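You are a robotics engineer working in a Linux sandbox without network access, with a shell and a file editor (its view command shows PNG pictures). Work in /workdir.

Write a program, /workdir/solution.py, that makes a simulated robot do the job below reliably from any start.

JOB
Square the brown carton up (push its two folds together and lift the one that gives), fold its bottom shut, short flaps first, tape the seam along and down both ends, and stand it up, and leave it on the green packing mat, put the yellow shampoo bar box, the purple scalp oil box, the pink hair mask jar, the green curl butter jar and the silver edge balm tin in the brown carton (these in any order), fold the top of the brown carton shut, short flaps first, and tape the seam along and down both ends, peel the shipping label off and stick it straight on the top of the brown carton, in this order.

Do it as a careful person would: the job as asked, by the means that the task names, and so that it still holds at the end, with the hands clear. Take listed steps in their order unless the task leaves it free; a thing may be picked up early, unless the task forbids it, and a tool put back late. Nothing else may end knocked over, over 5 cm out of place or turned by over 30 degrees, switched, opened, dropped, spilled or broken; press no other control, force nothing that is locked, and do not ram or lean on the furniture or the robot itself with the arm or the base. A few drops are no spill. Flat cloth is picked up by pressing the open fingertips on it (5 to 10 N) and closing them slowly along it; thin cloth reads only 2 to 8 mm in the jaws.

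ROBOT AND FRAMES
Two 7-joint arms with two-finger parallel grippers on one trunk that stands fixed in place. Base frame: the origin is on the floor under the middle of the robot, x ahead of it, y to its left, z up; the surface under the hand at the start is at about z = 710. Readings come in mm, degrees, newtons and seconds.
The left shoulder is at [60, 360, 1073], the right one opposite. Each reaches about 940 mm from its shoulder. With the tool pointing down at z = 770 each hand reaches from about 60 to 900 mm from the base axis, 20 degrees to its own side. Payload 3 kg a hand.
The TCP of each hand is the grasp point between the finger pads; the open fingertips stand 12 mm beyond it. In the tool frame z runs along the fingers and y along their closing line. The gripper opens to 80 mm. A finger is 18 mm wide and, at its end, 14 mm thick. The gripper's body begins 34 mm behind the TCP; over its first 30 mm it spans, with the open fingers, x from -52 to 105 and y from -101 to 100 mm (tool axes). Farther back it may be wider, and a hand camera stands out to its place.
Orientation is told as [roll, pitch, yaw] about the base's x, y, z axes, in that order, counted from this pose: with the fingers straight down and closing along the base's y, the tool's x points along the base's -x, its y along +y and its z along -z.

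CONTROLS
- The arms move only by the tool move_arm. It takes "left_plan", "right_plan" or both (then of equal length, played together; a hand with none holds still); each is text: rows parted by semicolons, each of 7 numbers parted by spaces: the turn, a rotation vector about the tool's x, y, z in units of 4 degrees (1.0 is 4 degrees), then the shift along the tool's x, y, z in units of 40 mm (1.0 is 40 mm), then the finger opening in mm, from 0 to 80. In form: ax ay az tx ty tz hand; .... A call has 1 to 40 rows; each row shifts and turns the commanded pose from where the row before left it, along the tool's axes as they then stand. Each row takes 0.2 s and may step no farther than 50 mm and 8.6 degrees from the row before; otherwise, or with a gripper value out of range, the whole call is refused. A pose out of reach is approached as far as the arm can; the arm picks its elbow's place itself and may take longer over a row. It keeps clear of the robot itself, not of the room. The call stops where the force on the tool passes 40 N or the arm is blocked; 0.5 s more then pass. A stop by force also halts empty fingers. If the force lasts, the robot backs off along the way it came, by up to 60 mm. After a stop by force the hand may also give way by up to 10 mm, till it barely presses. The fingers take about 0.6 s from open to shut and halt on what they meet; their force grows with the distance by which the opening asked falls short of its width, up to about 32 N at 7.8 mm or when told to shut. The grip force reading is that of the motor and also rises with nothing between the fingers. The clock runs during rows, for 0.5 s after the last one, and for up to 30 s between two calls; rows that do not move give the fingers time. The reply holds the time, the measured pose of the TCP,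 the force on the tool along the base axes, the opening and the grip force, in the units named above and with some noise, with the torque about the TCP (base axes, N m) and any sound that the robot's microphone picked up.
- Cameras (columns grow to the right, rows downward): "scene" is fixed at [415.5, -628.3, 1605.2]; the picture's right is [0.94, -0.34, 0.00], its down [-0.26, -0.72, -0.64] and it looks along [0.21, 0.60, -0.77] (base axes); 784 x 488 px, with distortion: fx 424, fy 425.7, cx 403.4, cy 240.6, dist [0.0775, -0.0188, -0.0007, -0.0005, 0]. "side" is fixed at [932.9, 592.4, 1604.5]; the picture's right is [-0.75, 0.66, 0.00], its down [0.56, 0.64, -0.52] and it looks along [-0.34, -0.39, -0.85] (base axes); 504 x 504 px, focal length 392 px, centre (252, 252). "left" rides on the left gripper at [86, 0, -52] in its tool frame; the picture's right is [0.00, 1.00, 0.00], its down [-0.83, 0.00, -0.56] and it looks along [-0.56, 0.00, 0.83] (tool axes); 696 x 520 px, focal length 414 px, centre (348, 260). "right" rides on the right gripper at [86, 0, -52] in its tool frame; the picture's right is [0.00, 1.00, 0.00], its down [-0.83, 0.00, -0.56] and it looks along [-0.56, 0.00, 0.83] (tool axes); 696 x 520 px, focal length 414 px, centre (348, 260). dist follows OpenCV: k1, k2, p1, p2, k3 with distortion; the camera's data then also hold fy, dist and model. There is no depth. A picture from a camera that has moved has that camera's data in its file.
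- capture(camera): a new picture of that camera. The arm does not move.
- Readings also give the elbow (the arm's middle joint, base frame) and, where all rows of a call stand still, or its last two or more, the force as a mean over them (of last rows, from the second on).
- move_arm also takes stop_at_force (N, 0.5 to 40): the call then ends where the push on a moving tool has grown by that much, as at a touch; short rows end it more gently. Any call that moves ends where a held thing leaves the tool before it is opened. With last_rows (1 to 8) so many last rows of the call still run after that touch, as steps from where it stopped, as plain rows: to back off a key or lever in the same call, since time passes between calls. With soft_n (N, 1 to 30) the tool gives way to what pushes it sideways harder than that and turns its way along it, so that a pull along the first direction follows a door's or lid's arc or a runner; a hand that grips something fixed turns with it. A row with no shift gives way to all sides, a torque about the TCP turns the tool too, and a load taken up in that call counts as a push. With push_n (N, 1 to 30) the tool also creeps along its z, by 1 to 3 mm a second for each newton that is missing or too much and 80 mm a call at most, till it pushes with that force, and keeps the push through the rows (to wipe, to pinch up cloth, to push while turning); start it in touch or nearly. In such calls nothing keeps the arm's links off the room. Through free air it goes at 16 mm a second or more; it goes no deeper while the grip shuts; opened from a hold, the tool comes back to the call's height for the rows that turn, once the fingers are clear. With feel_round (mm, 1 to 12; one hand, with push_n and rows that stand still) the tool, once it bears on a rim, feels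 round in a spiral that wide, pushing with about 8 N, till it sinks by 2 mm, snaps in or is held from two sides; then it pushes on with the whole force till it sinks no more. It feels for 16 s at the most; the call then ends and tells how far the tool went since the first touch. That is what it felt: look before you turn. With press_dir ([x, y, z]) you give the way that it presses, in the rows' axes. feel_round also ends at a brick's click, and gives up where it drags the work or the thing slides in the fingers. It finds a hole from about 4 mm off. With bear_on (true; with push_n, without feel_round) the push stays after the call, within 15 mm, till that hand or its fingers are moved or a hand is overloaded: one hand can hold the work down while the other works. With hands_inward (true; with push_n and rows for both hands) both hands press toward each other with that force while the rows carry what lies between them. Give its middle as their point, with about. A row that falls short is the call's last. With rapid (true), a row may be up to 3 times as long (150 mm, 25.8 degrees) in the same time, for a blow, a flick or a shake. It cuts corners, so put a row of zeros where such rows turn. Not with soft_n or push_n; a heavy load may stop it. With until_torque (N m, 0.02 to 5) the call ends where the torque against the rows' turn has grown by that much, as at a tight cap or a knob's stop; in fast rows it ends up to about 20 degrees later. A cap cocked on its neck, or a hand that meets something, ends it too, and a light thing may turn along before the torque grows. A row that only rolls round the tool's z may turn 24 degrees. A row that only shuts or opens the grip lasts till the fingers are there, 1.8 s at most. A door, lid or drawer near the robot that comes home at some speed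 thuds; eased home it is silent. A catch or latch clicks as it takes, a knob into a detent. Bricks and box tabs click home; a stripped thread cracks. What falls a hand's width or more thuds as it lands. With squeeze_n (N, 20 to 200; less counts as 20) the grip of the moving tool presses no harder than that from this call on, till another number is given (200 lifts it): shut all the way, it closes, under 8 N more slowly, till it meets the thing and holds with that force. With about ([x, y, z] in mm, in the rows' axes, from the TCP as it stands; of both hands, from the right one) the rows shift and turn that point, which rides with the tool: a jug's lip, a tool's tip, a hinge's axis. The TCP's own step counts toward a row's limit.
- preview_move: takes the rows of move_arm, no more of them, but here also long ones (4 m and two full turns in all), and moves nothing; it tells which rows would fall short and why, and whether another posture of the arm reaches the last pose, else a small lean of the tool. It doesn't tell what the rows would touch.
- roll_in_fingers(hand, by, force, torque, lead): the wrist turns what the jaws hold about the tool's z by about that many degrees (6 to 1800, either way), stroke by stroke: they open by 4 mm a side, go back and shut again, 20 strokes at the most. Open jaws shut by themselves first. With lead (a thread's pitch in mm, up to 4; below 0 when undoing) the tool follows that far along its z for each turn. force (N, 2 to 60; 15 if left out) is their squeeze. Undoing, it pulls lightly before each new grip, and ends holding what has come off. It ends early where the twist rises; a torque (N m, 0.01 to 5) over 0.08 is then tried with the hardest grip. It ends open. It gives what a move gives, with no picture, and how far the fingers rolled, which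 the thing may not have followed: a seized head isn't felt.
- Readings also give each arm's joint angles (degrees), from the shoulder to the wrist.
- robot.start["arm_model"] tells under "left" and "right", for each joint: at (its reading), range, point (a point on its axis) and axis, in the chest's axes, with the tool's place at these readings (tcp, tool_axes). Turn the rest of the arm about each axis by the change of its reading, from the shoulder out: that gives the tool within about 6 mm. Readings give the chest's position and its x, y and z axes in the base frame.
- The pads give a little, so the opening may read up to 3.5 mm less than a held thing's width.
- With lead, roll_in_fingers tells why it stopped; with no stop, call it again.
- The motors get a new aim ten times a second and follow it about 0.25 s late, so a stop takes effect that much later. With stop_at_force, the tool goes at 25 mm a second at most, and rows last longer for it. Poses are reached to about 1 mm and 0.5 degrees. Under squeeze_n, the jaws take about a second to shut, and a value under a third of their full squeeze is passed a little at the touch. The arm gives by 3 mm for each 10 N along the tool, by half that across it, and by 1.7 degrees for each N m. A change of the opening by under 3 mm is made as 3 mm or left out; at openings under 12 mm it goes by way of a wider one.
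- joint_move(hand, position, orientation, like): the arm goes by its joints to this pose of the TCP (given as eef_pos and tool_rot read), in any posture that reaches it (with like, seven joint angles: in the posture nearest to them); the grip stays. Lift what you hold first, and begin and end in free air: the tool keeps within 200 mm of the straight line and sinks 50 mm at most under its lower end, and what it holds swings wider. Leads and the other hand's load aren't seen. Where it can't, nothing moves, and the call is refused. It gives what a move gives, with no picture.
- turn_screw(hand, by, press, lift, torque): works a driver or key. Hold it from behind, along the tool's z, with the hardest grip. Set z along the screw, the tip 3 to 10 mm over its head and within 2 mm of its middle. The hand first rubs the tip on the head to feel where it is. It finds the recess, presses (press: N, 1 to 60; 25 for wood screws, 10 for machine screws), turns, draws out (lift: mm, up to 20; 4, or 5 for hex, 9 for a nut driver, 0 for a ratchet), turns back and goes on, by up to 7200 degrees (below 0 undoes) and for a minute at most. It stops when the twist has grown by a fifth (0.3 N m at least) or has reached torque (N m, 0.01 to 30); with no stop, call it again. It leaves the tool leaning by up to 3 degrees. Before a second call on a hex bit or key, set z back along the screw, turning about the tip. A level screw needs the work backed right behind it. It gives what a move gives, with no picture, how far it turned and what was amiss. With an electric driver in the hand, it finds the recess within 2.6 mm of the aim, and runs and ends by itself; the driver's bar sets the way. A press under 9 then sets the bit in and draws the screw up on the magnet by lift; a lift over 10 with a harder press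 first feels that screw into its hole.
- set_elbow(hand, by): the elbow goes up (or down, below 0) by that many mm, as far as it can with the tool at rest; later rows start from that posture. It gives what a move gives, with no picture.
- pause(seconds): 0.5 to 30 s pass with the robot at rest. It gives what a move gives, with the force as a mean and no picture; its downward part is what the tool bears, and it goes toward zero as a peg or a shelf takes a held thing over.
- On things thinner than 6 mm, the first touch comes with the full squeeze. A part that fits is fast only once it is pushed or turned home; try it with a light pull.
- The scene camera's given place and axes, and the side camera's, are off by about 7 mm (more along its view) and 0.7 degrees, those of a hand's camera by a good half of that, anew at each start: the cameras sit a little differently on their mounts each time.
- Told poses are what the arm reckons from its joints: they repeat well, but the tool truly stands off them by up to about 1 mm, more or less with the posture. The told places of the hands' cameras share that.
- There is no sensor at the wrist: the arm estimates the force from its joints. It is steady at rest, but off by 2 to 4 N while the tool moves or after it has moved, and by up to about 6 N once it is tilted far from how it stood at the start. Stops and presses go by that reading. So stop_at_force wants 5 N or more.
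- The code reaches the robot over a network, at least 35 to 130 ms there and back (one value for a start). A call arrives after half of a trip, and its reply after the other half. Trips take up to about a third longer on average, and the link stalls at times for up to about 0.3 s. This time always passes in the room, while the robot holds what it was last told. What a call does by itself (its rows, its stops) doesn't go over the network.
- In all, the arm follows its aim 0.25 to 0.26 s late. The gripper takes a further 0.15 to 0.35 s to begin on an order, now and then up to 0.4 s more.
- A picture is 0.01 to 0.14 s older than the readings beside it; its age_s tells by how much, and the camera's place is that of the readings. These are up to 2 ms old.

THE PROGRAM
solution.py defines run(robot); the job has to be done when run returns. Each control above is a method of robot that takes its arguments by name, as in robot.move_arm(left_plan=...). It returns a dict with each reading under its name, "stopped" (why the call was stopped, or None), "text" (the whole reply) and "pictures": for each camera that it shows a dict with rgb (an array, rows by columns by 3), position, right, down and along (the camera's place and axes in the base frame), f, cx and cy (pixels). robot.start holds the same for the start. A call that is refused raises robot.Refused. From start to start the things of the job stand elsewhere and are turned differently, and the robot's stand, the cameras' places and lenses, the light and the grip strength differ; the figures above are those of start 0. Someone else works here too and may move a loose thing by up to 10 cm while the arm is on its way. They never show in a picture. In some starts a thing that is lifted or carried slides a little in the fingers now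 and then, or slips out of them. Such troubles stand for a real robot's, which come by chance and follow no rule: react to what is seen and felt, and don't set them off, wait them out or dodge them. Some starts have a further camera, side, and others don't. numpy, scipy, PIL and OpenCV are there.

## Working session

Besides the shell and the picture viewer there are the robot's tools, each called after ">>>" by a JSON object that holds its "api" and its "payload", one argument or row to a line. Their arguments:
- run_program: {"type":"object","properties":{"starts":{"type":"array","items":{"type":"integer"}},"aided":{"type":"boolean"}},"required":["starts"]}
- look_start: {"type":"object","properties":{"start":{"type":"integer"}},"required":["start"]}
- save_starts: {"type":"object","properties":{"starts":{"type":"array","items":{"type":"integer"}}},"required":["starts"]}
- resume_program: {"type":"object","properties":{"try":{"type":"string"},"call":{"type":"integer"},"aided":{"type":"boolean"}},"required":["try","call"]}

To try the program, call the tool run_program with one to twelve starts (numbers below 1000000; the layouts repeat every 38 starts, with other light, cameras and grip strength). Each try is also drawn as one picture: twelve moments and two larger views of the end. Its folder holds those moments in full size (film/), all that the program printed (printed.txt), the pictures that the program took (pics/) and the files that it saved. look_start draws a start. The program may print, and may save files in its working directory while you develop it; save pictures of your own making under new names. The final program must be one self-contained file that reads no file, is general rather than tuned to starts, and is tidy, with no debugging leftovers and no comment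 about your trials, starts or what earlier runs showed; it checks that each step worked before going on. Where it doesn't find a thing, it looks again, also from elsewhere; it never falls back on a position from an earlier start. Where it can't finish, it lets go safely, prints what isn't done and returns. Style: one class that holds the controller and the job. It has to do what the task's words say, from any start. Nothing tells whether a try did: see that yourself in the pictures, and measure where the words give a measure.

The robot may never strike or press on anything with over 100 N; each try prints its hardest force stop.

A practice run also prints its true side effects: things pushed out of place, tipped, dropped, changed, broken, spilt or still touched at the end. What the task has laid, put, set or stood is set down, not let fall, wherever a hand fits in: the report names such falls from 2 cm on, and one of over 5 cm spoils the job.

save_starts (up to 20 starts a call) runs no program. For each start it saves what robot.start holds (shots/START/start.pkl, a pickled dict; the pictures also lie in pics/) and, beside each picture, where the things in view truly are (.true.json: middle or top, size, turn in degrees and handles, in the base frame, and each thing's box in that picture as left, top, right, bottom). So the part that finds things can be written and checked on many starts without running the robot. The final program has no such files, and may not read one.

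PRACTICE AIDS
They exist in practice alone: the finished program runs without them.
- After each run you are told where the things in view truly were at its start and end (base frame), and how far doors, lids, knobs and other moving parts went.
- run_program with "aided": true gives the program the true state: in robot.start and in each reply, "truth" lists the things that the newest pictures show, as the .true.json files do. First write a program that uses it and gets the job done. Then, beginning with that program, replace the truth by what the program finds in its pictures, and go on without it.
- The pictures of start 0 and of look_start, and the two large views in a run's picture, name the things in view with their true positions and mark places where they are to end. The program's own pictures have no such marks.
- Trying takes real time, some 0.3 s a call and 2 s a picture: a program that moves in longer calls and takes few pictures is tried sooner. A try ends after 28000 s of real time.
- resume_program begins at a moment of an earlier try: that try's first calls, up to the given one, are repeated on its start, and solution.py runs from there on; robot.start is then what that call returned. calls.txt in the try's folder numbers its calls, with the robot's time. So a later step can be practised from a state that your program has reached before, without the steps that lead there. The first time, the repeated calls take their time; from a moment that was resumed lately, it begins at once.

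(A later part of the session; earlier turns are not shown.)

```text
truly, parts that move: brown carton back top flap turns from 90 (shut) to 0 (open) degrees: 0 at the start, -34.2 to 90.3 on the way, 90.1 at the end; brown carton right top flap turns from 90 (shut) to 0 (open) degrees: -0 at the start, -140.6 to 103.6 on the way, 89.9 at the end; brown carton back wall turns from 90 (shut) to 0 (open) degrees: 178 at the start, 45 to 178 on the way, 92.6 at the end; brown carton right wall turns from 90 (shut) to 0 (open) degrees: 2 at the start, 2 to 135 on the way, 87.4 at the end; brown carton right bottom flap turns from 90 (shut) to 0 (open) degrees: -0 at the start, -0 to 156.7 on the way, 89.7 at the end; brown carton back bottom flap turns from 90 (shut) to 0 (open) degrees: 0 at the start, -1.3 to 90.4 on the way, 90 at the end; brown carton left bottom flap turns from 90 (shut) to 0 (open) degrees: 0 at the start, 0 to 150.5 on the way, 89.7 at the end; brown carton front bottom flap turns from 90 (shut) to 0 (open) degrees: 0 at the start, -1.2 to 90.3 on the way, 90 at the end
249  (stopped in row 2 (right hand): the arm was blocked (forearm on something ('put_down', 808)
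The carton is packed, taped and labelled.

start 163: the program ran to its end; ended at 897 s after 440 calls; force stops 0; side effects: none; picture: runs/089_start163/film.png
truly, at the start (base frame, mm): brown carton middle [722.0, 176.0, 714.0], turned -116.0 degrees; green packing mat top [710.0, 155.0, 712.0], turned -90.0 degrees; yellow shampoo bar box middle [657.0, 536.0, 725.0], turned 37.0 degrees; brown carton inside top [682.0, 196.0, 790.0], turned -116.0 degrees; purple scalp oil box middle [824.0, 467.0, 727.0], turned -113.0 degrees; pink hair mask jar middle [517.0, 131.0, 731.0], turned -83.0 degrees; green curl butter jar middle [460.0, 267.0, 731.0], turned -23.0 degrees; silver edge balm tin middle [713.0, 447.0, 724.0], turned 171.0 degrees; shipping label middle [641.0, -317.0, 785.0], turned -88.0 degrees; brown carton right bottom flap middle [566.0, 52.0, 716.0], turned to -0.0 degrees (shut 90.0, open 0.0); brown carton back bottom flap middle [576.0, 81.0, 723.0], turned to 0.0 degrees (shut 90.0, open 0.0); brown carton right wall middle [642.0, 15.0, 716.0], turned to 2.0 degrees (shut 90.0, open 0.0); brown carton back wall middle [655.0, 42.0, 723.0], turned to 178.0 degrees (shut 90.0, open 0.0); brown carton right top flap middle [718.0, -23.0, 716.0], turned to -0.0 degrees (shut 90.0, open 0.0); brown carton back top flap middle [735.0, 2.0, 723.0], turned to 0.0 degrees (shut 90.0, open 0.0); label feeder middle [667.0, -316.0, 747.0], turned -88.0 degrees
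truly, at the end (base frame, mm): brown carton middle [689.0, -4.0, 764.0], turned 177.0 degrees; green packing mat top [710.0, 155.0, 712.0], turned -90.0 degrees; yellow shampoo bar box middle [623.0, 81.0, 734.0], turned 86.0 degrees; brown carton inside top [692.0, 73.0, 720.0], turned 177.0 degrees; purple scalp oil box middle [695.0, 81.0, 774.0], turned 87.0 degrees; pink hair mask jar middle [694.0, 78.0, 736.0], turned -135.0 degrees; green curl butter jar middle [629.0, 81.0, 770.0], turned 63.0 degrees; silver edge balm tin middle [754.0, 75.0, 733.0], turned -101.0 degrees; shipping label middle [674.0, 45.0, 817.0], turned -93.0 degrees; brown carton front top flap middle [690.0, 34.0, 815.0], turned to 90.2 degrees (shut 90.0, open 0.0); brown carton back top flap middle [688.0, 112.0, 815.0], turned to 90.1 degrees (shut 90.0, open 0.0); brown carton back wall middle [689.0, 150.0, 764.0], turned to 92.6 degrees (shut 90.0, open 0.0); brown carton right top flap middle [620.0, 78.0, 811.0], turned to 89.9 degrees (shut 90.0, open 0.0); label feeder middle [667.0, -316.0, 747.0], turned -88.0 degrees; brown carton left top flap middle [758.0, 68.0, 811.0], turned to 89.9 degrees (shut 90.0, open 0.0); red tape gun middle [781.0, -177.0, 739.0], turned -4.0 degrees
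truly, parts that move: brown carton right bottom flap turns from 90 (shut) to 0 (open) degrees: -0 at the start, -0 to 150.7 on the way, 89.7 at the end; brown carton back bottom flap turns from 90 (shut) to 0 (open) degrees: 0 at the start, -1.9 to 90.3 on the way, 90 at the end; brown carton right wall turns from 90 (shut) to 0 (open) degrees: 2 at the start, 2 to 135 on the way, 87.4 at the end; brown carton back wall turns from 90 (shut) to 0 (open) degrees: 178 at the start, 45 to 178 on the way, 92.6 at the end; brown carton right top flap turns from 90 (shut) to 0 (open) degrees: -0 at the start, -141 to 104.5 on the way, 89.9 at the end; brown carton back top flap turns from 90 (shut) to 0 (open) degrees: 0 at the start, -34.4 to 90.3 on the way, 90.1 at the end; brown carton front bottom flap turns from 90 (shut) to 0 (open) degrees: 0 at the start, -1.3 to 90.3 on the way, 90 at the end; brown carton left bottom flap turns from 90 (shut) to 0 (open) degrees: 0 at the start, 0 to 154.1 on the way, 89.7 at the end
The carton is packed, taped and labelled.

start 164: the program ran to its end; ended at 826 s after 420 calls; force stops 0; side effects: none; picture: runs/089_start164/film.png
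truly, at the start (base frame, mm): green packing mat top [610.0, 5.0, 712.0], turned -90.0 degrees; yellow shampoo bar box middle [598.0, 275.0, 725.0], turned 0.0 degrees; brown carton inside top [533.0, 48.0, 790.0], turned -149.0 degrees; purple scalp oil box middle [824.0, 301.0, 727.0], turned -111.0 degrees; pink hair mask jar middle [724.0, 407.0, 731.0], turned 0.0 degrees; green curl butter jar middle [489.0, 456.0, 731.0], turned 120.0 degrees; silver edge balm tin middle [341.0, 174.0, 724.0], turned -152.0 degrees; shipping label middle [594.0, -446.0, 785.0], turned -98.0 degrees; brown carton back top flap middle [473.0, -143.0, 723.0], turned to 0.0 degrees (shut 90.0, open 0.0); brown carton back wall middle [427.0, -67.0, 723.0], turned to 178.0 degrees (shut 90.0, open 0.0); brown carton right top flap middle [445.0, -155.0, 716.0], turned to -0.0 degrees (shut 90.0, open 0.0); brown carton front top flap middle [601.0, -66.0, 714.0], turned to 0.0 degrees (shut 90.0, open 0.0); brown carton left top flap middle [625.0, -47.0, 720.0], turned to 0.0 degrees (shut 90.0, open 0.0); brown carton left bottom flap middle [538.0, 98.0, 720.0], turned to 0.0 degrees (shut 90.0, open 0.0); brown carton left wall middle [581.0, 26.0, 720.0], turned to 2.0 degrees (shut 90.0, open 0.0); red tape gun middle [581.0, -289.0, 739.0], turned -4.0 degrees
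truly, at the end (base frame, mm): brown carton middle [611.0, -137.0, 764.0], turned -180.0 degrees; green packing mat top [610.0, 5.0, 712.0], turned -90.0 degrees; yellow shampoo bar box middle [539.0, -54.0, 734.0], turned 90.0 degrees; brown carton inside top [611.0, -60.0, 720.0], turned -180.0 degrees; purple scalp oil box middle [615.0, -53.0, 774.0], turned -91.0 degrees; pink hair mask jar middle [610.0, -51.0, 736.0], turned 91.0 degrees; silver edge balm tin middle [669.0, -53.0, 733.0], turned -61.0 degrees; shipping label middle [609.0, -91.0, 817.0], turned -89.0 degrees; brown carton front top flap middle [611.0, -99.0, 815.0], turned to 90.2 degrees (shut 90.0, open 0.0); red tape gun middle [584.0, -287.0, 739.0], turned -3.0 degrees; brown carton back top flap middle [604.0, -22.0, 815.0], turned to 90.1 degrees (shut 90.0, open 0.0); brown carton back wall middle [604.0, 17.0, 764.0], turned to 92.6 degrees (shut 90.0, open 0.0); brown carton right top flap middle [539.0, -59.0, 811.0], turned to 89.9 degrees (shut 90.0, open 0.0); label feeder middle [620.0, -450.0, 747.0], turned -98.0 degrees; brown carton left top flap middle [676.0, -62.0, 811.0], turned to 89.9 degrees (shut 90.0, open 0.0); brown carton right wall middle [501.0, -60.0, 764.0], turned to 87.4 degrees (shut 90.0, open 0.0)
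truly, parts that move: brown carton back top flap turns from 90 (shut) to 0 (open) degrees: 0 at the start, -33.6 to 90.3 on the way, 90.1 at the end; brown carton back wall turns from 90 (shut) to 0 (open) degrees: 178 at the start, 45 to 178 on the way, 92.6 at the end; brown carton right top flap turns from 90 (shut) to 0 (open) degrees: -0 at the start, -143.5 to 104.8 on the way, 89.9 at the end; brown carton front top flap turns from 90 (shut) to 0 (open) degrees: 0 at the start, -34.1 to 90.7 on the way, 90.2 at the end; brown carton left top flap turns from 90 (shut) to 0 (open) degrees: 0 at the start, -139.7 to 129.9 on the way, 89.9 at the end; brown carton left bottom flap turns from 90 (shut) to 0 (open) degrees: 0 at the start, 0 to 149.9 on the way, 89.7 at the end; brown carton left wall turns from 90 (shut) to 0 (open) degrees: 2 at the start, 2 to 135 on the way, 87.4 at the end; brown carton front bottom flap turns from 90 (shut) to 0 (open) degrees: 0 at the start, -1.2 to 90.3 on the way, 90 at the end
The carton is packed, taped and labelled.

start 165: the program ran to its end; ended at 838 s after 428 calls; force stops 0; side effects: none; picture: runs/089_start165/film.png
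truly, at the start (base frame, mm): brown carton middle [595.0, 131.0, 714.0], turned -77.0 degrees; green packing mat top [610.0, 105.0, 712.0], turned -90.0 degrees; yellow shampoo bar box middle [468.0, 505.0, 725.0], turned 125.0 degrees; brown carton inside top [552.0, 121.0, 790.0], turned -77.0 degrees; purple scalp oil box middle [585.0, 528.0, 727.0], turned 18.0 degrees; pink hair mask jar middle [539.0, 407.0, 731.0], turned -39.0 degrees; green curl butter jar middle [417.0, 211.0, 731.0], turned -25.0 degrees; silver edge balm tin middle [713.0, 360.0, 724.0], turned 4.0 degrees; shipping label middle [590.0, -348.0, 785.0], turned -78.0 degrees; brown carton back bottom flap middle [543.0, -35.0, 723.0], turned to 0.0 degrees (shut 90.0, open 0.0); brown carton back wall middle [629.0, -15.0, 723.0], turned to 178.0 degrees (shut 90.0, open 0.0); brown carton front bottom flap middle [508.0, 111.0, 714.0], turned to 0.0 degrees (shut 90.0, open 0.0); brown carton left bottom flap middle [505.0, 141.0, 720.0], turned to 0.0 degrees (shut 90.0, open 0.0); brown carton left wall middle [588.0, 160.0, 720.0], turned to 2.0 degrees (shut 90.0, open 0.0); brown carton back top flap middle [716.0, 6.0, 723.0], turned to 0.0 degrees (shut 90.0, open 0.0); red tape gun middle [628.0, -190.0, 739.0], turned 0.0 degrees
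truly, at the end (base frame, mm): brown carton middle [613.0, -45.0, 764.0], turned -179.0 degrees; green packing mat top [610.0, 105.0, 712.0], turned -90.0 degrees; yellow shampoo bar box middle [540.0, 41.0, 734.0], turned -89.0 degrees; purple scalp oil box middle [616.0, 40.0, 774.0], turned 89.0 degrees; pink hair mask jar middle [612.0, 41.0, 736.0], turned 52.0 degrees; green curl butter jar middle [546.0, 38.0, 770.0], turned 66.0 degrees; silver edge balm tin middle [671.0, 40.0, 733.0], turned 96.0 degrees; shipping label middle [613.0, 1.0, 817.0], turned -90.0 degrees; brown carton front top flap middle [613.0, -7.0, 815.0], turned to 90.3 degrees (shut 90.0, open 0.0); brown carton back top flap middle [607.0, 70.0, 815.0], turned to 90.2 degrees (shut 90.0, open 0.0); red tape gun middle [634.0, -194.0, 739.0], turned -1.0 degrees; brown carton back wall middle [606.0, 108.0, 764.0], turned to 92.2 degrees (shut 90.0, open 0.0); label feeder middle [615.0, -342.0, 747.0], turned -78.0 degrees; brown carton right top flap middle [541.0, 32.0, 811.0], turned to 89.9 degrees (shut 90.0, open 0.0); brown carton left top flap middle [678.0, 31.0, 811.0], turned to 89.9 degrees (shut 90.0, open 0.0); brown carton right wall middle [503.0, 30.0, 764.0], turned to 87.8 degrees (shut 90.0, open 0.0)
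truly, parts that move: brown carton back bottom flap turns from 90 (shut) to 0 (open) degrees: 0 at the start, -1.9 to 90.4 on the way, 90 at the end; brown carton back wall turns from 90 (shut) to 0 (open) degrees: 178 at the start, 45 to 178 on the way, 92.2 at the end; brown carton front bottom flap turns from 90 (shut) to 0 (open) degrees: 0 at the start, -1.3 to 90.4 on the way, 90 at the end; brown carton left bottom flap turns from 90 (shut) to 0 (open) degrees: 0 at the start, 0 to 158.9 on the way, 89.7 at the end; brown carton left wall turns from 90 (shut) to 0 (open) degrees: 2 at the start, 2 to 135 on the way, 87.8 at the end; brown carton back top flap turns from 90 (shut) to 0 (open) degrees: 0 at the start, -34.6 to 90.3 on the way, 90.2 at the end; brown carton left top flap turns from 90 (shut) to 0 (open) degrees: 0 at the start, -141.2 to 130.3 on the way, 89.9 at the end; brown carton right bottom flap turns from 90 (shut) to 0 (open) degrees: -0 at the start, -0 to 145.4 on the way, 89.8 at the end
The carton is packed, taped and labelled.

start 166: the program ran to its end; ended at 861 s after 445 calls; force stops 0; side effects: none; picture: runs/089_start166/film.png
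truly, at the start (base frame, mm): brown carton middle [653.0, 0.0, 714.0], turned 162.0 degrees; green packing mat top [660.0, 55.0, 712.0], turned -90.0 degrees; yellow shampoo bar box middle [514.0, 292.0, 725.0], turned 10.0 degrees; brown carton inside top [667.0, 42.0, 790.0], turned 162.0 degrees; purple scalp oil box middle [393.0, 355.0, 727.0], turned -26.0 degrees; pink hair mask jar middle [495.0, 472.0, 731.0], turned 7.0 degrees; green curl butter jar middle [900.0, 438.0, 731.0], turned -107.0 degrees; silver edge balm tin middle [877.0, 230.0, 724.0], turned -105.0 degrees; shipping label middle [658.0, -404.0, 785.0], turned -74.0 degrees; red tape gun middle [679.0, -240.0, 739.0], turned 0.0 degrees; brown carton right bottom flap middle [508.0, 135.0, 716.0], turned to -0.0 degrees (shut 90.0, open 0.0); brown carton back bottom flap middle [538.0, 130.0, 723.0], turned to 0.0 degrees (shut 90.0, open 0.0); brown carton left top flap middle [656.0, -90.0, 720.0], turned to 0.0 degrees (shut 90.0, open 0.0); brown carton front top flap middle [626.0, -85.0, 714.0], turned to 0.0 degrees (shut 90.0, open 0.0); label feeder middle [683.0, -397.0, 747.0], turned -74.0 degrees; brown carton left wall middle [682.0, -10.0, 720.0], turned to 2.0 degrees (shut 90.0, open 0.0)
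truly, at the end (base frame, mm): brown carton middle [637.0, -102.0, 764.0], turned 178.0 degrees; green packing mat top [660.0, 55.0, 712.0], turned -90.0 degrees; yellow shampoo bar box middle [571.0, -14.0, 734.0], turned 87.0 degrees; brown carton inside top [640.0, -25.0, 720.0], turned 178.0 degrees; purple scalp oil box middle [644.0, -18.0, 774.0], turned 88.0 degrees; pink hair mask jar middle [642.0, -13.0, 736.0], turned 96.0 degrees; green curl butter jar middle [579.0, -10.0, 770.0], turned 132.0 degrees; silver edge balm tin middle [701.0, -19.0, 733.0], turned 163.0 degrees; shipping label middle [638.0, -56.0, 817.0], turned -93.0 degrees; brown carton front top flap middle [638.0, -64.0, 815.0], turned to 90.2 degrees (shut 90.0, open 0.0); brown carton back top flap middle [635.0, 14.0, 815.0], turned to 90.1 degrees (shut 90.0, open 0.0); red tape gun middle [685.0, -248.0, 739.0], turned 0.0 degrees; brown carton back wall middle [637.0, 52.0, 764.0], turned to 92.6 degrees (shut 90.0, open 0.0); brown carton right top flap middle [568.0, -21.0, 811.0], turned to 89.9 degrees (shut 90.0, open 0.0); label feeder middle [683.0, -397.0, 747.0], turned -74.0 degrees; brown carton left top flap middle [705.0, -29.0, 811.0], turned to 89.9 degrees (shut 90.0, open 0.0)
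truly, parts that move: brown carton right bottom flap turns from 90 (shut) to 0 (open) degrees: -0 at the start, -0 to 151.6 on the way, 89.7 at the end; brown carton back bottom flap turns from 90 (shut) to 0 (open) degrees: 0 at the start, -2.4 to 90.3 on the way, 90 at the end; brown carton left top flap turns from 90 (shut) to 0 (open) degrees: 0 at the start, -142.7 to 129.7 on the way, 89.9 at the end; brown carton front top flap turns from 90 (shut) to 0 (open) degrees: 0 at the start, -34.5 to 90.6 on the way, 90.2 at the end; brown carton left wall turns from 90 (shut) to 0 (open) degrees: 2 at the start, 2 to 135 on the way, 87.4 at the end; brown carton back wall turns from 90 (shut) to 0 (open) degrees: 178 at the start, 45 to 178 on the way, 92.6 at the end; brown carton right wall turns from 90 (shut) to 0 (open) degrees: 2 at the start, 2 to 135 on the way, 87.4 at the end; brown carton back top flap turns from 90 (shut) to 0 (open) degrees: 0 at the start, -34 to 90.3 on the way, 90.1 at the end
The carton is packed, taped and labelled.

start 167: the program ran to its end; ended at 365 s after 218 calls; force stops 7, the hardest at 40 N; side effects: none; picture: runs/089_start167/film.png
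truly, at the start (base frame, mm): brown carton middle [613.0, 102.0, 714.0], turned -161.0 degrees; green packing mat top [610.0, 55.0, 712.0], turned -90.0 degrees; yellow shampoo bar box middle [435.0, 295.0, 725.0], turned -24.0 degrees; brown carton inside top [598.0, 144.0, 790.0], turned -161.0 degrees; purple scalp oil box middle [713.0, 412.0, 727.0], turned -118.0 degrees; pink hair mask jar middle [390.0, 390.0, 731.0], turned -35.0 degrees; green curl butter jar middle [439.0, 506.0, 731.0], turned -8.0 degrees; silver edge balm tin middle [592.0, 364.0, 724.0], turned 92.0 degrees; shipping label middle [634.0, -396.0, 785.0], turned -90.0 degrees; brown carton right top flap middle [471.0, -38.0, 716.0], turned to -0.0 degrees (shut 90.0, open 0.0); brown carton back top flap middle [501.0, -31.0, 723.0], turned to 0.0 degrees (shut 90.0, open 0.0); brown carton right wall middle [443.0, 42.0, 716.0], turned to 2.0 degrees (shut 90.0, open 0.0); brown carton back wall middle [471.0, 52.0, 723.0], turned to 178.0 degrees (shut 90.0, open 0.0); brown carton front bottom flap middle [583.0, 186.0, 714.0], turned to 0.0 degrees (shut 90.0, open 0.0); brown carton left bottom flap middle [613.0, 192.0, 720.0], turned to 0.0 degrees (shut 90.0, open 0.0); brown carton right bottom flap middle [415.0, 122.0, 716.0], turned to -0.0 degrees (shut 90.0, open 0.0)
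truly, at the end (base frame, mm): brown carton middle [610.0, -98.0, 838.0], turned 1.0 degrees; green packing mat top [610.0, 55.0, 712.0], turned -90.0 degrees; yellow shampoo bar box middle [435.0, 295.0, 725.0], turned -24.0 degrees; brown carton inside top [608.0, -22.0, 883.0], turned 1.0 degrees; purple scalp oil box middle [713.0, 412.0, 727.0], turned -118.0 degrees; pink hair mask jar middle [390.0, 390.0, 731.0], turned -35.0 degrees; green curl butter jar middle [439.0, 506.0, 731.0], turned -8.0 degrees; silver edge balm tin middle [592.0, 364.0, 724.0], turned 92.0 degrees; shipping label middle [634.0, -396.0, 785.0], turned -90.0 degrees; brown carton back bottom flap middle [614.0, 25.0, 912.0], turned to 52.9 degrees (shut 90.0, open 0.0); brown carton front bottom flap middle [609.0, -68.0, 912.0], turned to 52.7 degrees (shut 90.0, open 0.0); brown carton back wall middle [613.0, 55.0, 838.0], turned to 92.6 degrees (shut 90.0, open 0.0); brown carton left bottom flap middle [543.0, -25.0, 885.0], turned to 89.9 degrees (shut 90.0, open 0.0); brown carton right bottom flap middle [680.0, -18.0, 886.0], turned to 89.0 degrees (shut 90.0, open 0.0); red tape gun middle [652.0, -257.0, 739.0], turned 1.0 degrees; brown carton left wall middle [505.0, -24.0, 838.0], turned to 87.4 degrees (shut 90.0, open 0.0)
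truly, parts that move: brown carton right top flap turns from 90 (shut) to 0 (open) degrees: -0 at the start, -0.1 to -0 on the way, 0 at the end; brown carton back top flap turns from 90 (shut) to 0 (open) degrees: 0 at the start, 0 to 0.5 on the way, 0.5 at the end; brown carton right wall turns from 90 (shut) to 0 (open) degrees: 2 at the start, 2 to 135 on the way, 87.4 at the end; brown carton back wall turns from 90 (shut) to 0 (open) degrees: 178 at the start, 45 to 178 on the way, 92.6 at the end; brown carton front bottom flap turns from 90 (shut) to 0 (open) degrees: 0 at the start, -1.2 to 90.3 on the way, 52.7 at the end; brown carton left bottom flap turns from 90 (shut) to 0 (open) degrees: 0 at the start, 0 to 153.4 on the way, 89.9 at the end; brown carton right bottom flap turns from 90 (shut) to 0 (open) degrees: -0 at the start, -0 to 152.3 on the way, 89 at the end; brown carton back bottom flap turns from 90 (shut) to 0 (open) degrees: 0 at the start, -1.2 to 90.3 on the way, 52.9 at the end
180  (stopped in row 4 (right hand): the force on the tool passed its limit at ('grab', 1246)
193  (stopped in row 4 (right hand): the force on the tool passed its limit at ('grab', 1246)
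208  (stopped in row 4 (right hand): the force on the tool passed its limit at ('grab', 1246)
214  (stopped in row 4 (right hand): the force on the tool passed its limit at ('take_gun', 1257)
234 undone <lambda>
245  (stopped in row 4 (right hand): the force on the tool passed its limit at ('grab', 1246)
259  (stopped in row 4 (right hand): the force on the tool passed its limit at ('grab', 1246)
275  (stopped in row 4 (right hand): the force on the tool passed its limit at ('grab', 1246)
280  (stopped in row 4 (right hand): the force on the tool passed its limit at ('take_gun', 1257)
301 undone <lambda>
331  (stopped in row 6 (left hand): the force on the tool passed its limit at  ('tape_seam', 1311)
362 undone <lambda>
Stopped, as a hand did not get where it was sent (stopped in row 6 (left hand): the force on the tool passed its limit at 40 N (the readings are from after the stop); the commanded pose is now the measured one). Not done: tape the bottom, stand the carton up, put the goods in, fold the top, tape the top, stick the label on, leave the carton on the mat.

start 168: the program ran to its end; ended at 862 s after 434 calls; force stops 0; side effects: none; picture: runs/089_start168/film.png
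truly, at the start (base frame, mm): brown carton middle [637.0, 128.0, 714.0], turned -90.0 degrees; green packing mat top [660.0, 55.0, 712.0], turned -90.0 degrees; yellow shampoo bar box middle [705.0, 293.0, 726.0], turned 107.0 degrees; brown carton inside top [592.0, 128.0, 790.0], turned -90.0 degrees; purple scalp oil box middle [861.0, 334.0, 727.0], turned 157.0 degrees; pink hair mask jar middle [435.0, 63.0, 731.0], turned -148.0 degrees; green curl butter jar middle [612.0, 356.0, 731.0], turned -120.0 degrees; silver edge balm tin middle [424.0, 182.0, 724.0], turned 42.0 degrees; shipping label middle [526.0, -410.0, 785.0], turned -63.0 degrees; brown carton back bottom flap middle [547.0, -21.0, 723.0], turned to 0.0 degrees (shut 90.0, open 0.0); brown carton right bottom flap middle [551.0, -52.0, 716.0], turned to -0.0 degrees (shut 90.0, open 0.0); brown carton back wall middle [636.0, -22.0, 723.0], turned to 178.0 degrees (shut 90.0, open 0.0); brown carton right wall middle [636.0, -52.0, 716.0], turned to 2.0 degrees (shut 90.0, open 0.0); brown carton front bottom flap middle [548.0, 129.0, 714.0], turned to 0.0 degrees (shut 90.0, open 0.0); brown carton left bottom flap middle [552.0, 159.0, 720.0], turned to 0.0 degrees (shut 90.0, open 0.0); brown carton back top flap middle [725.0, -22.0, 723.0], turned to 0.0 degrees (shut 90.0, open 0.0)
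truly, at the end (base frame, mm): brown carton middle [634.0, -100.0, 764.0], turned -179.0 degrees; green packing mat top [660.0, 55.0, 712.0], turned -90.0 degrees; yellow shampoo bar box middle [561.0, -20.0, 734.0], turned -88.0 degrees; brown carton inside top [633.0, -23.0, 720.0], turned -179.0 degrees; purple scalp oil box middle [638.0, -20.0, 774.0], turned -93.0 degrees; pink hair mask jar middle [633.0, -21.0, 736.0], turned -56.0 degrees; green curl butter jar middle [569.0, -21.0, 770.0], turned -28.0 degrees; silver edge balm tin middle [693.0, -18.0, 733.0], turned 119.0 degrees; shipping label middle [630.0, -51.0, 817.0], turned -89.0 degrees; brown carton front top flap middle [634.0, -62.0, 815.0], turned to 90.2 degrees (shut 90.0, open 0.0); brown carton back top flap middle [626.0, 15.0, 815.0], turned to 90.1 degrees (shut 90.0, open 0.0); brown carton back wall middle [625.0, 53.0, 764.0], turned to 92.6 degrees (shut 90.0, open 0.0); red tape gun middle [682.0, -240.0, 739.0], turned 0.0 degrees; label feeder middle [548.0, -398.0, 747.0], turned -63.0 degrees; brown carton right top flap middle [561.0, -23.0, 811.0], turned to 89.9 degrees (shut 90.0, open 0.0); brown carton left top flap middle [698.0, -24.0, 811.0], turned to 89.9 degrees (shut 90.0, open 0.0)
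truly, parts that move: brown carton back bottom flap turns from 90 (shut) to 0 (open) degrees: 0 at the start, -2.4 to 90.3 on the way, 90 at the end; brown carton right bottom flap turns from 90 (shut) to 0 (open) degrees: -0 at the start, -0 to 149.8 on the way, 89.7 at the end; brown carton back wall turns from 90 (shut) to 0 (open) degrees: 178 at the start, 45 to 178 on the way, 92.6 at the end; brown carton right wall turns from 90 (shut) to 0 (open) degrees: 2 at the start, 2 to 135 on the way, 87.4 at the end; brown carton front bottom flap turns from 90 (shut) to 0 (open) degrees: 0 at the start, -1.3 to 90.3 on the way, 90 at the end; brown carton left bottom flap turns from 90 (shut) to 0 (open) degrees: 0 at the start, 0 to 154.6 on the way, 89.7 at the end; brown carton back top flap turns from 90 (shut) to 0 (open) degrees: 0 at the start, -34.1 to 90.3 on the way, 90.1 at the end; brown carton left wall turns from 90 (shut) to 0 (open) degrees: 2 at the start, 2 to 135 on the way, 87.4 at the end
The carton is packed, taped and labelled.
```

```bash
cd /workdir; grep -n "SEEK\|grab\|TROUBLE\|LOOK\|draw_clear\|  q " runs/089_start167/log.txt | sed -n '8,40p' | cut -c1-330; echo; grep -n -B8 -A14 "TROUBLE" runs/089_start162/log.txt | cut -c1-330
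```

```text
62:LOOK 18 ('bottom', 90, 0) [578,59] 96.0 skew -1 off [-24,-4] 6 C[502,55,838] y-85 t90 lbf=90 lw=87 rbf=89 rw=87
70:LOOK 20 ('bottom', 90, 0) [624,-24] 0.8 skew 2 off [4,2] -0 C[622,-102,838] y1 t90 lbf=90 lw=88 rbf=89
78:LOOK 22 ('bottom', 90, 52) [624,-22] 0.0 skew 2 off [0,2] -1 C[620,-98,838] y1 t90 bbf=52 fbf=51 lbf=90 lw=88 rbf=89
83:SEEK 24 tape gun 2 [653,-253,739] 2 tilt 0 () err [2.2,-0.4]
84: 178 #94 grab:1245          [592,210,1031] F[1,3,1] M0.24 o80.0 | [595,-263,807] F[1,0,0] M0.16 o49.9 C[620,-98,838] y1 t90 bbf=52 fbf=51 lw=88 
85: 180 #95 grab:1246          [592,210,1031] F[1,3,1] M0.15 o80.0 | [614,-272,744] F[1,1,1] M0.02 o49.9 C[620,-98,838] y1 t90 bbf=52 fbf=51 stopped in row 4 (right hand): the force on the tool passed its limit at 40 N (the readings are from after the stop); the commanded pose is now the measured one
86:      q [-1,2,14,123,16,53,-87] [25,38,-18,128,-30,0,40]
87:TROUBLE a hand did not get where it was sent (stopped in row 4 (right hand): the force on the tool passed its limit at 40 N (the readings are from after the stop); the commanded pose is now the measured one) [('grab', 1246)]
88: 181 #96 draw_clear:815     [592,210,1031] F[1,2,1] M0.15 o80.0 | [613,-272,744] F[1,0,1] M0.03 o49.9 C[620,-98,838] y1 t90 bbf=52 fbf=51 
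89: 182 #97 draw_clear:823     [592,210,1031] F[1,2,1] M0.16 o80.0 | [613,-272,744] F[1,0,0] M0.03 o80.0 C[620,-98,838] y1 t90 bbf=52 fbf=51 
90: 184 #98 draw_clear:824     [592,217,1060] F[0,2,1] M-0.03 o80.0 | [605,-268,772] F[2,1,-1] M0.1 o80.0 C[620,-98,838] y1 t90 bbf=52 fbf=51 lw=88 
91: 185 #99 draw_clear:825     [592,217,1059] F[-1,4,1] M0.01 o80.0 | [604,-268,990] F[1,-1,0] M-0.13 o80.0 C[620,-98,838] y1 t90 bbf=52 fbf=51 lbf=90 rbf=89 
94:SEEK 26 tape gun 2 [653,-254,739] 2 tilt 0 () err [2.3,-0.8]
95: 192 #104 grab:1245          [592,216,1060] F[1,2,0] M0.08 o80.0 | [596,-262,806] F[2,-1,1] M0.09 o49.9 C[620,-98,838] y1 t90 bbf=52 fbf=51 lbf=90 lw=88 
96: 193 #105 grab:1246          [592,217,1060] F[1,3,0] M0.16 o80.0 | [614,-272,741] F[-1,3,2] M-0.07 o49.9 C[620,-98,838] y1 t90 bbf=52 fbf=51 stopped in row 4 (right hand): the force on the tool passed its limit at 40 N (the readings are from after the stop); the commanded pose is now the measured one
97:      q [-2,0,13,121,16,57,-87] [30,39,-21,129,-23,0,35]
98:TROUBLE a hand did not get where it was sent (stopped in row 4 (right hand): the force on the tool passed its limit at 40 N (the readings are from after the stop); the commanded pose is now the measured one) [('grab', 1246)]
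99: 195 #106 draw_clear:815     [592,217,1060] F[1,3,0] M0.15 o80.0 | [614,-271,742] F[1,1,0] M0.01 o49.9 C[620,-98,838] y1 t90 bbf=52 fbf=51 
100: 196 #107 draw_clear:823     [592,217,1060] F[1,3,0] M0.16 o80.0 | [614,-271,742] F[1,1,-1] M0.0 o80.0 C[620,-98,838] y1 t90 bbf=52 fbf=51 
101: 197 #108 draw_clear:824     [592,224,1089] F[1,2,2] M0.28 o80.0 | [606,-267,769] F[2,0,-2] M-0.07 o80.0 C[620,-98,838] y1 t90 bbf=52 fbf=51 lw=88 
102: 199 #109 draw_clear:825     [592,224,1088] F[0,2,3] M0.13 o80.0 | [607,-268,990] F[1,0,-2] M-0.09 o80.0 C[620,-98,838] y1 t90 bbf=52 fbf=51 lbf=90 rbf=89 
107:SEEK 28 tape gun 2 [653,-254,739] 2 tilt 0 () err [2.2,-0.8]
108: 207 #115 grab:1245          [592,223,1089] F[1,1,2] M0.21 o80.0 | [595,-261,806] F[1,0,1] M0.08 o49.9 C[620,-98,838] y1 t90 fbf=51 lbf=90 lw=88 
109: 208 #116 grab:1246          [592,224,1089] F[0,1,2] M0.02 o80.0 | [615,-271,741] F[1,1,0] M-0.04 o49.9 C[620,-98,838] y1 t90 bbf=52 fbf=51 stopped in row 4 (right hand): the force on the tool passed its limit at 40 N (the readings are from after the stop); the commanded pose is now the measured one
110:      q [-2,-2,12,119,16,61,-87] [27,39,-20,127,-34,1,44]
111:TROUBLE a hand did not get where it was sent (stopped in row 4 (right hand): the force on the tool passed its limit at 40 N (the readings are from after the stop); the commanded pose is now the measured one) [('grab', 1246)]
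112: 210 #117 draw_clear:815     [592,224,1089] F[0,2,2] M0.0 o80.0 | [615,-271,741] F[1,1,0] M-0.03 o49.9 C[620,-98,838] y1 t90 bbf=52 fbf=51 
113: 211 #118 draw_clear:823     [592,224,1089] F[0,2,2] M0.0 o80.0 | [615,-271,741] F[1,1,0] M-0.02 o80.0 C[620,-98,838] y1 t90 bbf=52 fbf=51 
114: 212 #119 draw_clear:824     [592,231,1118] F[1,2,0] M0.1 o80.0 | [606,-266,769] F[1,0,-2] M0.0 o80.0 C[620,-98,838] y1 t90 fbf=51 lbf=90 lw=88 
115: 214 #120 draw_clear:825     [592,231,1118] F[1,2,0] M0.07 o80.0 | [606,-268,991] F[2,0,0] M-0.04 o80.0 C[620,-98,838] y1 t90 bbf=52 fbf=51 lbf=90 rbf=89 
116:TROUBLE a hand did not get where it was sent (stopped in row 4 (right hand): the force on the tool passed its limit at 40 N (the readings are from after the stop); the commanded pose is now the measured one) [('tape_seam', 1304), ('take_gun', 1257)]
117: 216 #121 draw_clear:815     [592,231,1118] F[1,2,0] M0.11 o80.0 | [607,-268,991] F[2,0,1] M-0.03 o80.0 C[620,-98,838] y1 t90 bbf=52 fbf=51 lbf=90 rbf=89 
118: 217 #122 draw_clear:823     [592,231,1118] F[1,2,0] M0.11 o80.0 | [607,-268,991] F[2,0,1] M-0.03 o80.0 C[620,-98,838] y1 t90 bbf=52 fbf=51 lbf=90 rbf=89 

111- 233 #122 tape_seam:1335     [659,-43,904] F[2,0,12] M0.05 o79.4 | [394,-53,997] F[0,1,-6] M0.5 o22.1 C[623,-136,838] y1 t90 bbf=90 fbf=90 lbf=90 rbf=91 rw=87 G[436,-56,981] t89 
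112- 234 #123 tape_seam:1335     [659,-43,904] F[2,0,13] M0.06 o79.5 | [405,-54,1003] F[-1,1,-6] M0.75 o22.0 C[623,-136,838] y1 t90 bbf=90 fbf=90 lbf=90 rbf=91 rw=87 G[445,-57,985] t90 
113- 235 #124 tape_seam:1335     [659,-43,904] F[2,0,12] M0.06 o79.5 | [415,-54,1010] F[-5,1,-6] M0.93 o22.0 C[623,-136,838] y1 t90 bbf=90 fbf=90 lbf=90 rbf=91 rw=87 G[454,-57,989] t89 heard: snap
114- 237 #125 tape_seam:1341     [659,-43,904] F[2,0,12] M0.04 o79.5 | [384,-53,1030] F[2,1,-7] M0.12 o22.0 C[623,-136,838] y1 t90 bbf=90 fbf=90 lbf=90 rbf=91 rw=87 G[424,-56,1009] t89 
115- 240 #126 tape_seam:1342     [656,156,1019] F[-1,-1,-1] M-0.01 o79.8 | [384,-53,1030] F[2,2,-5] M0.2 o21.8 C[622,-136,838] y1 t90 bbf=90 fbf=90 lbf=90 lw=87 rbf=91 G[424,-56,1010] t89 
116- 248 #127 put_gun_back:1261  [656,156,1019] F[-2,0,-1] M0.0 o79.8 | [687,-310,783] F[0,-2,-6] M0.31 o21.8 C[622,-136,838] y1 t90 bbf=90 fbf=90 rbf=91 G[730,-298,781] t10 
117- 249 #128 put_down:808       [656,156,1019] F[-2,0,-1] M-0.05 o79.8 | [689,-308,775] F[0,-1,-4] M0.32 o21.8 C[623,-135,838] y1 t90 bbf=90 fbf=90 rbf=91 G[732,-296,774] t10 the right forearm leant on something, up to 22 N stopped in row 2 (right hand): the arm was blocked (forearm on something outside); the commanded pose is 
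118-      q [7,15,7,109,29,54,-94] [-114,-68,122,110,76,35,-28]
119:TROUBLE a hand did not get where it was sent (stopped in row 2 (right hand): the arm was blocked (forearm on something outside); the commanded pose is now the measured one) [('tape_seam', 1345), ('put_gun_back', 1262), ('put_down', 808)]
120- 250 #129 draw_clear:815     [656,156,1019] F[-2,0,-1] M-0.04 o79.8 | [689,-308,775] F[0,-1,-4] M0.33 o21.8 C[623,-135,838] y1 t90 bbf=90 fbf=90 rbf=91 G[732,-296,774] t10 the right forearm leant on something, up to 5 N
121- 252 #130 set_down:800       [656,156,1019] F[-3,0,0] M-0.12 o79.8 | [692,-304,774] F[0,0,-5] M0.36 o21.8 C[624,-132,838] y1 t90 bbf=90 fbf=90 ftf=-2 rbf=91 G[734,-292,773] t9 the right forearm leant on something, up to 45 N hardest press of base, trunk or arm so far: 44 N stopped in row 4 (right hand): the arm was blocked (
122-      q [7,15,7,109,29,54,-94] [-115,-68,122,110,77,35,-28]
123- 253 #131 draw_clear:823     [656,156,1019] F[-3,0,0] M-0.1 o79.8 | [692,-305,774] F[0,0,-1] M0.15 o51.9 C[625,-132,838] y1 t90 bbf=90 fbf=90 ftf=-2 rbf=91 the right forearm leant on something, up to 20 N hardest press of base, trunk or arm so far: 44 N
124- 254 #132 draw_clear:824     [656,170,1046] F[-2,0,-2] M0.02 o79.8 | [683,-300,801] F[0,0,-2] M0.11 o51.9 C[625,-132,838] y1 t90 bbf=90 fbf=90 ftf=-2 rw=87 the right forearm leant on something, up to 9 N hardest press of base, trunk or arm so far: 44 N
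125- 256 #133 draw_clear:825     [656,170,1046] F[-2,1,-1] M0.01 o79.8 | [682,-300,989] F[0,0,0] M0.14 o51.9 C[625,-132,838] y1 t90 bbf=90 fbf=90 lbf=90 rbf=91 hardest press of base, trunk or arm so far: 44 N
126- 259 #134 step_back:851      [592,175,1031] F[-2,0,-1] M-0.22 o79.8 | [592,-296,1029] F[1,0,0] M0.27 o79.9 C[625,-132,838] y1 t90 bbf=90 fbf=90 lbf=90 lw=87 rbf=91 hardest press of base, trunk or arm so far: 44 N
127- 262 #135 step_back:851      [592,175,1031] F[-2,0,-1] M-0.09 o79.8 | [591,-295,1030] F[0,0,1] M0.05 o79.9 C[625,-132,838] y1 t90 bbf=90 fbf=90 lbf=90 lw=87 rbf=91 hardest press of base, trunk or arm so far: 44 N
128-      JM [9,3,6,122,17,52,-85][-92,-18,91,123,37,63,-110] -> [9,3,6,122,17,52,-85] [-16,0,19,125,17,55,-96] 3.3
129-LOOK 25 ('bottom', 90, 90) [628,-58] 1.2 skew 2 off [7,2] 2 C[625,-132,838] y1 t90 bbf=90 fbf=90 lbf=90 lw=87 rbf=91
130- 266 #138 seam_is_taped:1356 [591,176,1031] F[-2,0,0] M0.09 o79.8 | [728,-54,989] F[3,0,0] M0.22 o79.9 C[625,-132,838] y1 t90 bbf=90 fbf=90 lbf=90 rbf=91 rw=87 hardest press of base, trunk or arm so far: 44 N
131- 270 #140 step_back:851      [599,176,1030] F[-2,0,-1] M-0.03 o79.8 | [598,-292,1030] F[2,0,0] M0.24 o79.9 C[625,-132,838] y1 t90 bbf=90 fbf=90 lbf=90 lw=87 rbf=91 hardest press of base, trunk or arm so far: 44 N
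132- 273 #141 seam_is_taped:1356 [598,176,1030] F[-3,0,0] M-0.06 o79.8 | [483,-61,1024] F[2,0,-1] M0.14 o79.9 C[625,-132,838] y1 t90 bbf=90 fbf=90 lbf=90 lw=87 rbf=91 hardest press of base, trunk or arm so far: 44 N
133- 276 #143 step_back:851      [598,176,1030] F[-3,0,0] M-0.13 o79.8 | [599,-293,1030] F[1,1,-1] M0.27 o79.9 C[625,-132,838] y1 t90 bbf=90 fbf=90 lbf=90 lw=87 rbf=91 hardest press of base, trunk or arm so far: 44 N
```

```bash
cd /workdir && grep -n -B6 -A3 "TROUBLE the hand missed" runs/089_start152/log.txt runs/089_start155/log.txt | cut -c1-300; ls runs/089_start167 | sed -n '40,70p'
```

```text
runs/089_start152/log.txt-188- 417 #218 seek:956           [748,237,985] F[-1,0,-1] M-0.17 o80.1 | [625,-239,1031] F[-1,1,0] M-0.02 o79.8 C[571,-8,764] y88 t90 btf=-11 ftf=-11 ltf=-83 lw=88 rtf=-82 rw=88 
runs/089_start152/log.txt-189-SEEK 50 silver tin 1 [920,213,738] 0 tilt 0 ((50, 50, 28),) err [0.0,2.0]
runs/089_start152/log.txt-190-MOVED silver edge balm tin [920,211,724] [903,205,724] 0
runs/089_start152/log.txt-191- 422 #220 pick:1522          [919,213,786] F[1,-1,-2] M-0.02 o80.1 | [624,-239,1031] F[-1,0,-1] M0.11 o79.8 C[571,-8,764] y88 t90 ltf=-83 lw=88 rtf=-82 rw=88 
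runs/089_start152/log.txt-192-MOVED silver edge balm tin [903,205,724] [862,189,724] 0
runs/089_start152/log.txt-193- 424 #221 pick:1523          [919,212,770] F[1,-2,0] M0.19 o80.1 | [624,-239,1030] F[0,1,-2] M0.21 o79.8 C[571,-8,764] y88 t90 ltf=-83 lw=88 rtf=-82 rw=88 stopped in row 2 (left hand): the force on the tool changed by as much as was asked; the commanded pose now lies on
runs/089_start152/log.txt:194:TROUBLE the hand missed the silver tin [('load', 1549), ('pick', 1528)]
runs/089_start152/log.txt-195- 425 #222 draw_clear:815     [918,212,770] F[1,-2,0] M0.19 o80.1 | [625,-239,1030] F[0,1,-2] M0.22 o79.8 C[571,-8,764] y88 t90 ltf=-83 lw=88 rtf=-82 rw=88 
runs/089_start152/log.txt-196- 426 #223 draw_clear:823     [918,212,770] F[1,-2,0] M0.19 o80.1 | [625,-239,1030] F[0,1,-2] M0.21 o79.8 C[571,-8,764] y88 t90 ltf=-83 lw=88 rtf=-82 rw=88 
runs/089_start152/log.txt-197- 427 #224 draw_clear:824     [902,220,793] F[1,0,-2] M0.09 o80.1 | [625,-246,1060] F[0,-1,1] M0.16 o79.8 C[571,-8,764] y88 t90 btf=-11 ltf=-83 rbf=90 rtf=-82 rw=88 
--
runs/089_start155/log.txt-240- 489 #259 step_back:851      [569,280,1029] F[-1,0,0] M-0.24 o79.7 | [570,-190,1029] F[0,0,1] M0.05 o79.9 C[521,43,764] y90 t90 btf=-12 ftf=-12 ltf=-82 lw=90 rtf=-82 rw=90 
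runs/089_start155/log.txt-241-LOOK 54 ('top', -82, -12) [599,44] 90.0 skew -0 off [0,0] -0 C[521,43,764] y90 t90 btf=-12 ftf=-12 ltf=-82 lw=90 rtf=-82 rw=90
runs/089_start155/log.txt-242- 493 #262 seek:956           [710,347,985] F[-1,0,1] M-0.37 o79.7 | [570,-190,1029] F[0,0,2] M-0.13 o79.9 C[521,43,764] y90 t90 btf=-12 ftf=-12 ltf=-82 lw=90 rtf=-82 rw=90 
runs/089_start155/log.txt-243-SEEK 55 purple box 1 [740,346,744] 96 tilt 0 ((90, 34, 34),) err [0.8,0.9]
runs/089_start155/log.txt-244- 497 #264 pick:1522          [740,347,790] F[0,1,0] M-0.19 o61.9 | [570,-190,1029] F[0,-2,1] M0.03 o79.9 C[521,43,764] y90 t90 ftf=-12 ltf=-82 lw=90 rbf=90 rtf=-82 rw=90 
runs/089_start155/log.txt-245- 499 #265 pick:1523          [740,346,772] F[0,1,-1] M-0.17 o61.9 | [570,-190,1029] F[-2,0,1] M-0.23 o79.9 C[521,43,764] y90 t90 ftf=-12 ltf=-82 lw=90 rbf=90 rtf=-82 rw=90 stopped in row 2 (left hand): the force on the tool changed by as much as was asked; the commanded
runs/089_start155/log.txt:246:TROUBLE the hand missed the purple box [('load', 1549), ('pick', 1528)]
runs/089_start155/log.txt-247- 500 #266 draw_clear:815     [740,346,773] F[0,0,-1] M-0.16 o61.9 | [570,-190,1029] F[-2,0,1] M-0.22 o79.9 C[521,43,764] y90 t90 ftf=-12 ltf=-82 lw=90 rbf=90 rtf=-82 rw=90 
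runs/089_start155/log.txt-248- 501 #267 draw_clear:823     [740,346,773] F[0,0,-1] M-0.17 o79.7 | [570,-190,1029] F[-2,0,1] M-0.22 o79.9 C[521,43,764] y90 t90 ftf=-12 ltf=-82 lw=90 rbf=90 rtf=-82 rw=90 
runs/089_start155/log.txt-249- 502 #268 draw_clear:824     [741,340,801] F[0,1,-2] M-0.06 o79.7 | [571,-197,1058] F[0,1,0] M-0.05 o79.9 C[521,43,764] y90 t90 btf=-12 ltf=-82 rbf=90 rtf=-82 rw=90 
020_see-carton_right.png
021_see-carton_left.pkl
021_see-carton_left.png
022_see-carton_right.pkl
022_see-carton_right.png
023_seek_right.pkl
023_seek_right.png
024_seek_right.pkl
024_seek_right.png
025_seek_right.pkl
025_seek_right.png
026_seek_right.pkl
026_seek_right.png
027_seek_right.pkl
027_seek_right.png
028_seek_right.pkl
028_seek_right.png
029_see-carton_left.pkl
029_see-carton_left.png
030_see-carton_right.pkl
030_see-carton_right.png
031_seam-is-taped_right.pkl
031_seam-is-taped_right.png
032_seam-is-taped_right.pkl
032_seam-is-taped_right.png
033_seek_right.pkl
033_seek_right.png
034_seek_right.pkl
034_seek_right.png
035_seek_right.pkl
035_seek_right.png
```

```bash
cd /workdir && for d in runs/089_*; do echo "$d $(grep -A6 'put_down:81[01]' $d/log.txt | grep JM | cut -c1-100 | sed 's/.*\]\(\[[^]]*\]\) ->.*/\1/' | tr '\n' ' ')"; done; ls -d runs/*_start15 runs/*_start53 runs/*_start129 2>/dev/null; grep -h "grab:\|SEEK.*gun" runs/*_start129/log.txt runs/*_start53/log.txt | cut -c1-170 | head -20
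```

```text
runs/089_start152 [-95,-28,95,118,46,68,-112] [-3,6,12,119,16,54,-90] 
runs/089_start153 
runs/089_start155 [110,-46,-88,121,-38,61,-49] [108,-45,-86,124,-38,60,-50] 
runs/089_start159 [-97,-34,98,113,51,71,-109] 
runs/089_start161 [21,3,-9,122,18,53,-88] 
runs/089_start162 
runs/089_start163 [4,9,16,116,14,52,-79] 
runs/089_start164 [-94,-29,89,121,47,70,-116] [-66,-2,69,126,20,56,-99] 
runs/089_start165 [111,-25,-93,123,-15,52,-65] [-81,-18,90,124,38,60,-101] 
runs/089_start166 [-90,-31,89,121,48,70,-113] 
runs/089_start167 
runs/089_start168 [2,5,6,120,16,54,-91] [-92,-25,92,121,44,66,-111] 
runs/078_start129
SEEK 5 tape gun 1 [651,-254,739] 2 tilt 0 () err [-0.5,-0.8]
SEEK 24 tape gun 2 [651,-253,739] 2 tilt 0 () err [0.1,0.3]
 167 #91 grab:1143          [591,211,1029] F[0,-1,0] M-0.03 o79.9 | [590,-260,805] F[3,0,1] M0.2 o49.7 C[615,-103,838] y0 t90 bbf=51 fbf=51 ftf=2 lbf=89 lw=87 
 168 #92 grab:1144          [591,212,1029] F[0,-2,0] M-0.02 o79.9 | [610,-271,739] F[1,-1,2] M0.18 o49.7 C[615,-103,838] y0 t90 bbf=51 fbf=51 ftf=2 
 170 #93 grab:1145          [590,212,1029] F[0,-1,0] M-0.02 o79.9 | [612,-271,742] F[0,-3,8] M-0.08 o22.8 C[615,-103,838] y0 t90 bbf=51 fbf=51 ftf=2 
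 171 #94 grab:1152          [591,211,1029] F[-1,-1,0] M-0.13 o79.9 | [610,-271,779] F[1,0,-4] M0.37 o21.8 C[615,-103,838] y0 t90 bbf=51 fbf=51 ftf=2 G[651,-253,776] t10 
SEEK 30 tape gun 2 [650,-253,740] 1 tilt 1 () err [-0.3,0.7]
SEEK 66 tape gun 2 [650,-253,740] 1 tilt 1 () err [-0.3,0.7]
 629 #320 grab:1143          [593,210,1030] F[1,1,-1] M-0.05 o79.9 | [590,-261,804] F[2,1,0] M0.1 o49.9 C[616,-93,764] y-176 t90 fbf=90 ftf=53 ltf=89 rtf=89 rw=87 
 630 #321 grab:1144          [593,210,1030] F[1,0,-1] M-0.04 o79.9 | [609,-269,740] F[1,4,5] M0.11 o49.9 C[616,-93,764] y-176 t90 btf=51 fbf=90 ftf=53 lbf=90 rtf=89 
 632 #322 grab:1145          [593,210,1030] F[1,0,0] M-0.01 o79.9 | [611,-268,741] F[3,3,9] M0.22 o22.8 C[616,-93,764] y-176 t90 btf=51 fbf=90 ftf=53 lbf=90 rtf=89 
 634 #323 grab:1152          [593,210,1030] F[1,0,0] M0.06 o79.9 | [609,-271,776] F[3,-1,-4] M0.5 o21.8 C[616,-93,764] y-176 t90 btf=51 fbf=90 ftf=53 ltf=89 rtf=89 G[650,
SEEK 72 tape gun 2 [650,-257,740] 1 tilt 1 () err [-0.3,0.9]grep: runs/*_start53/log.txt: No such file or directory
```

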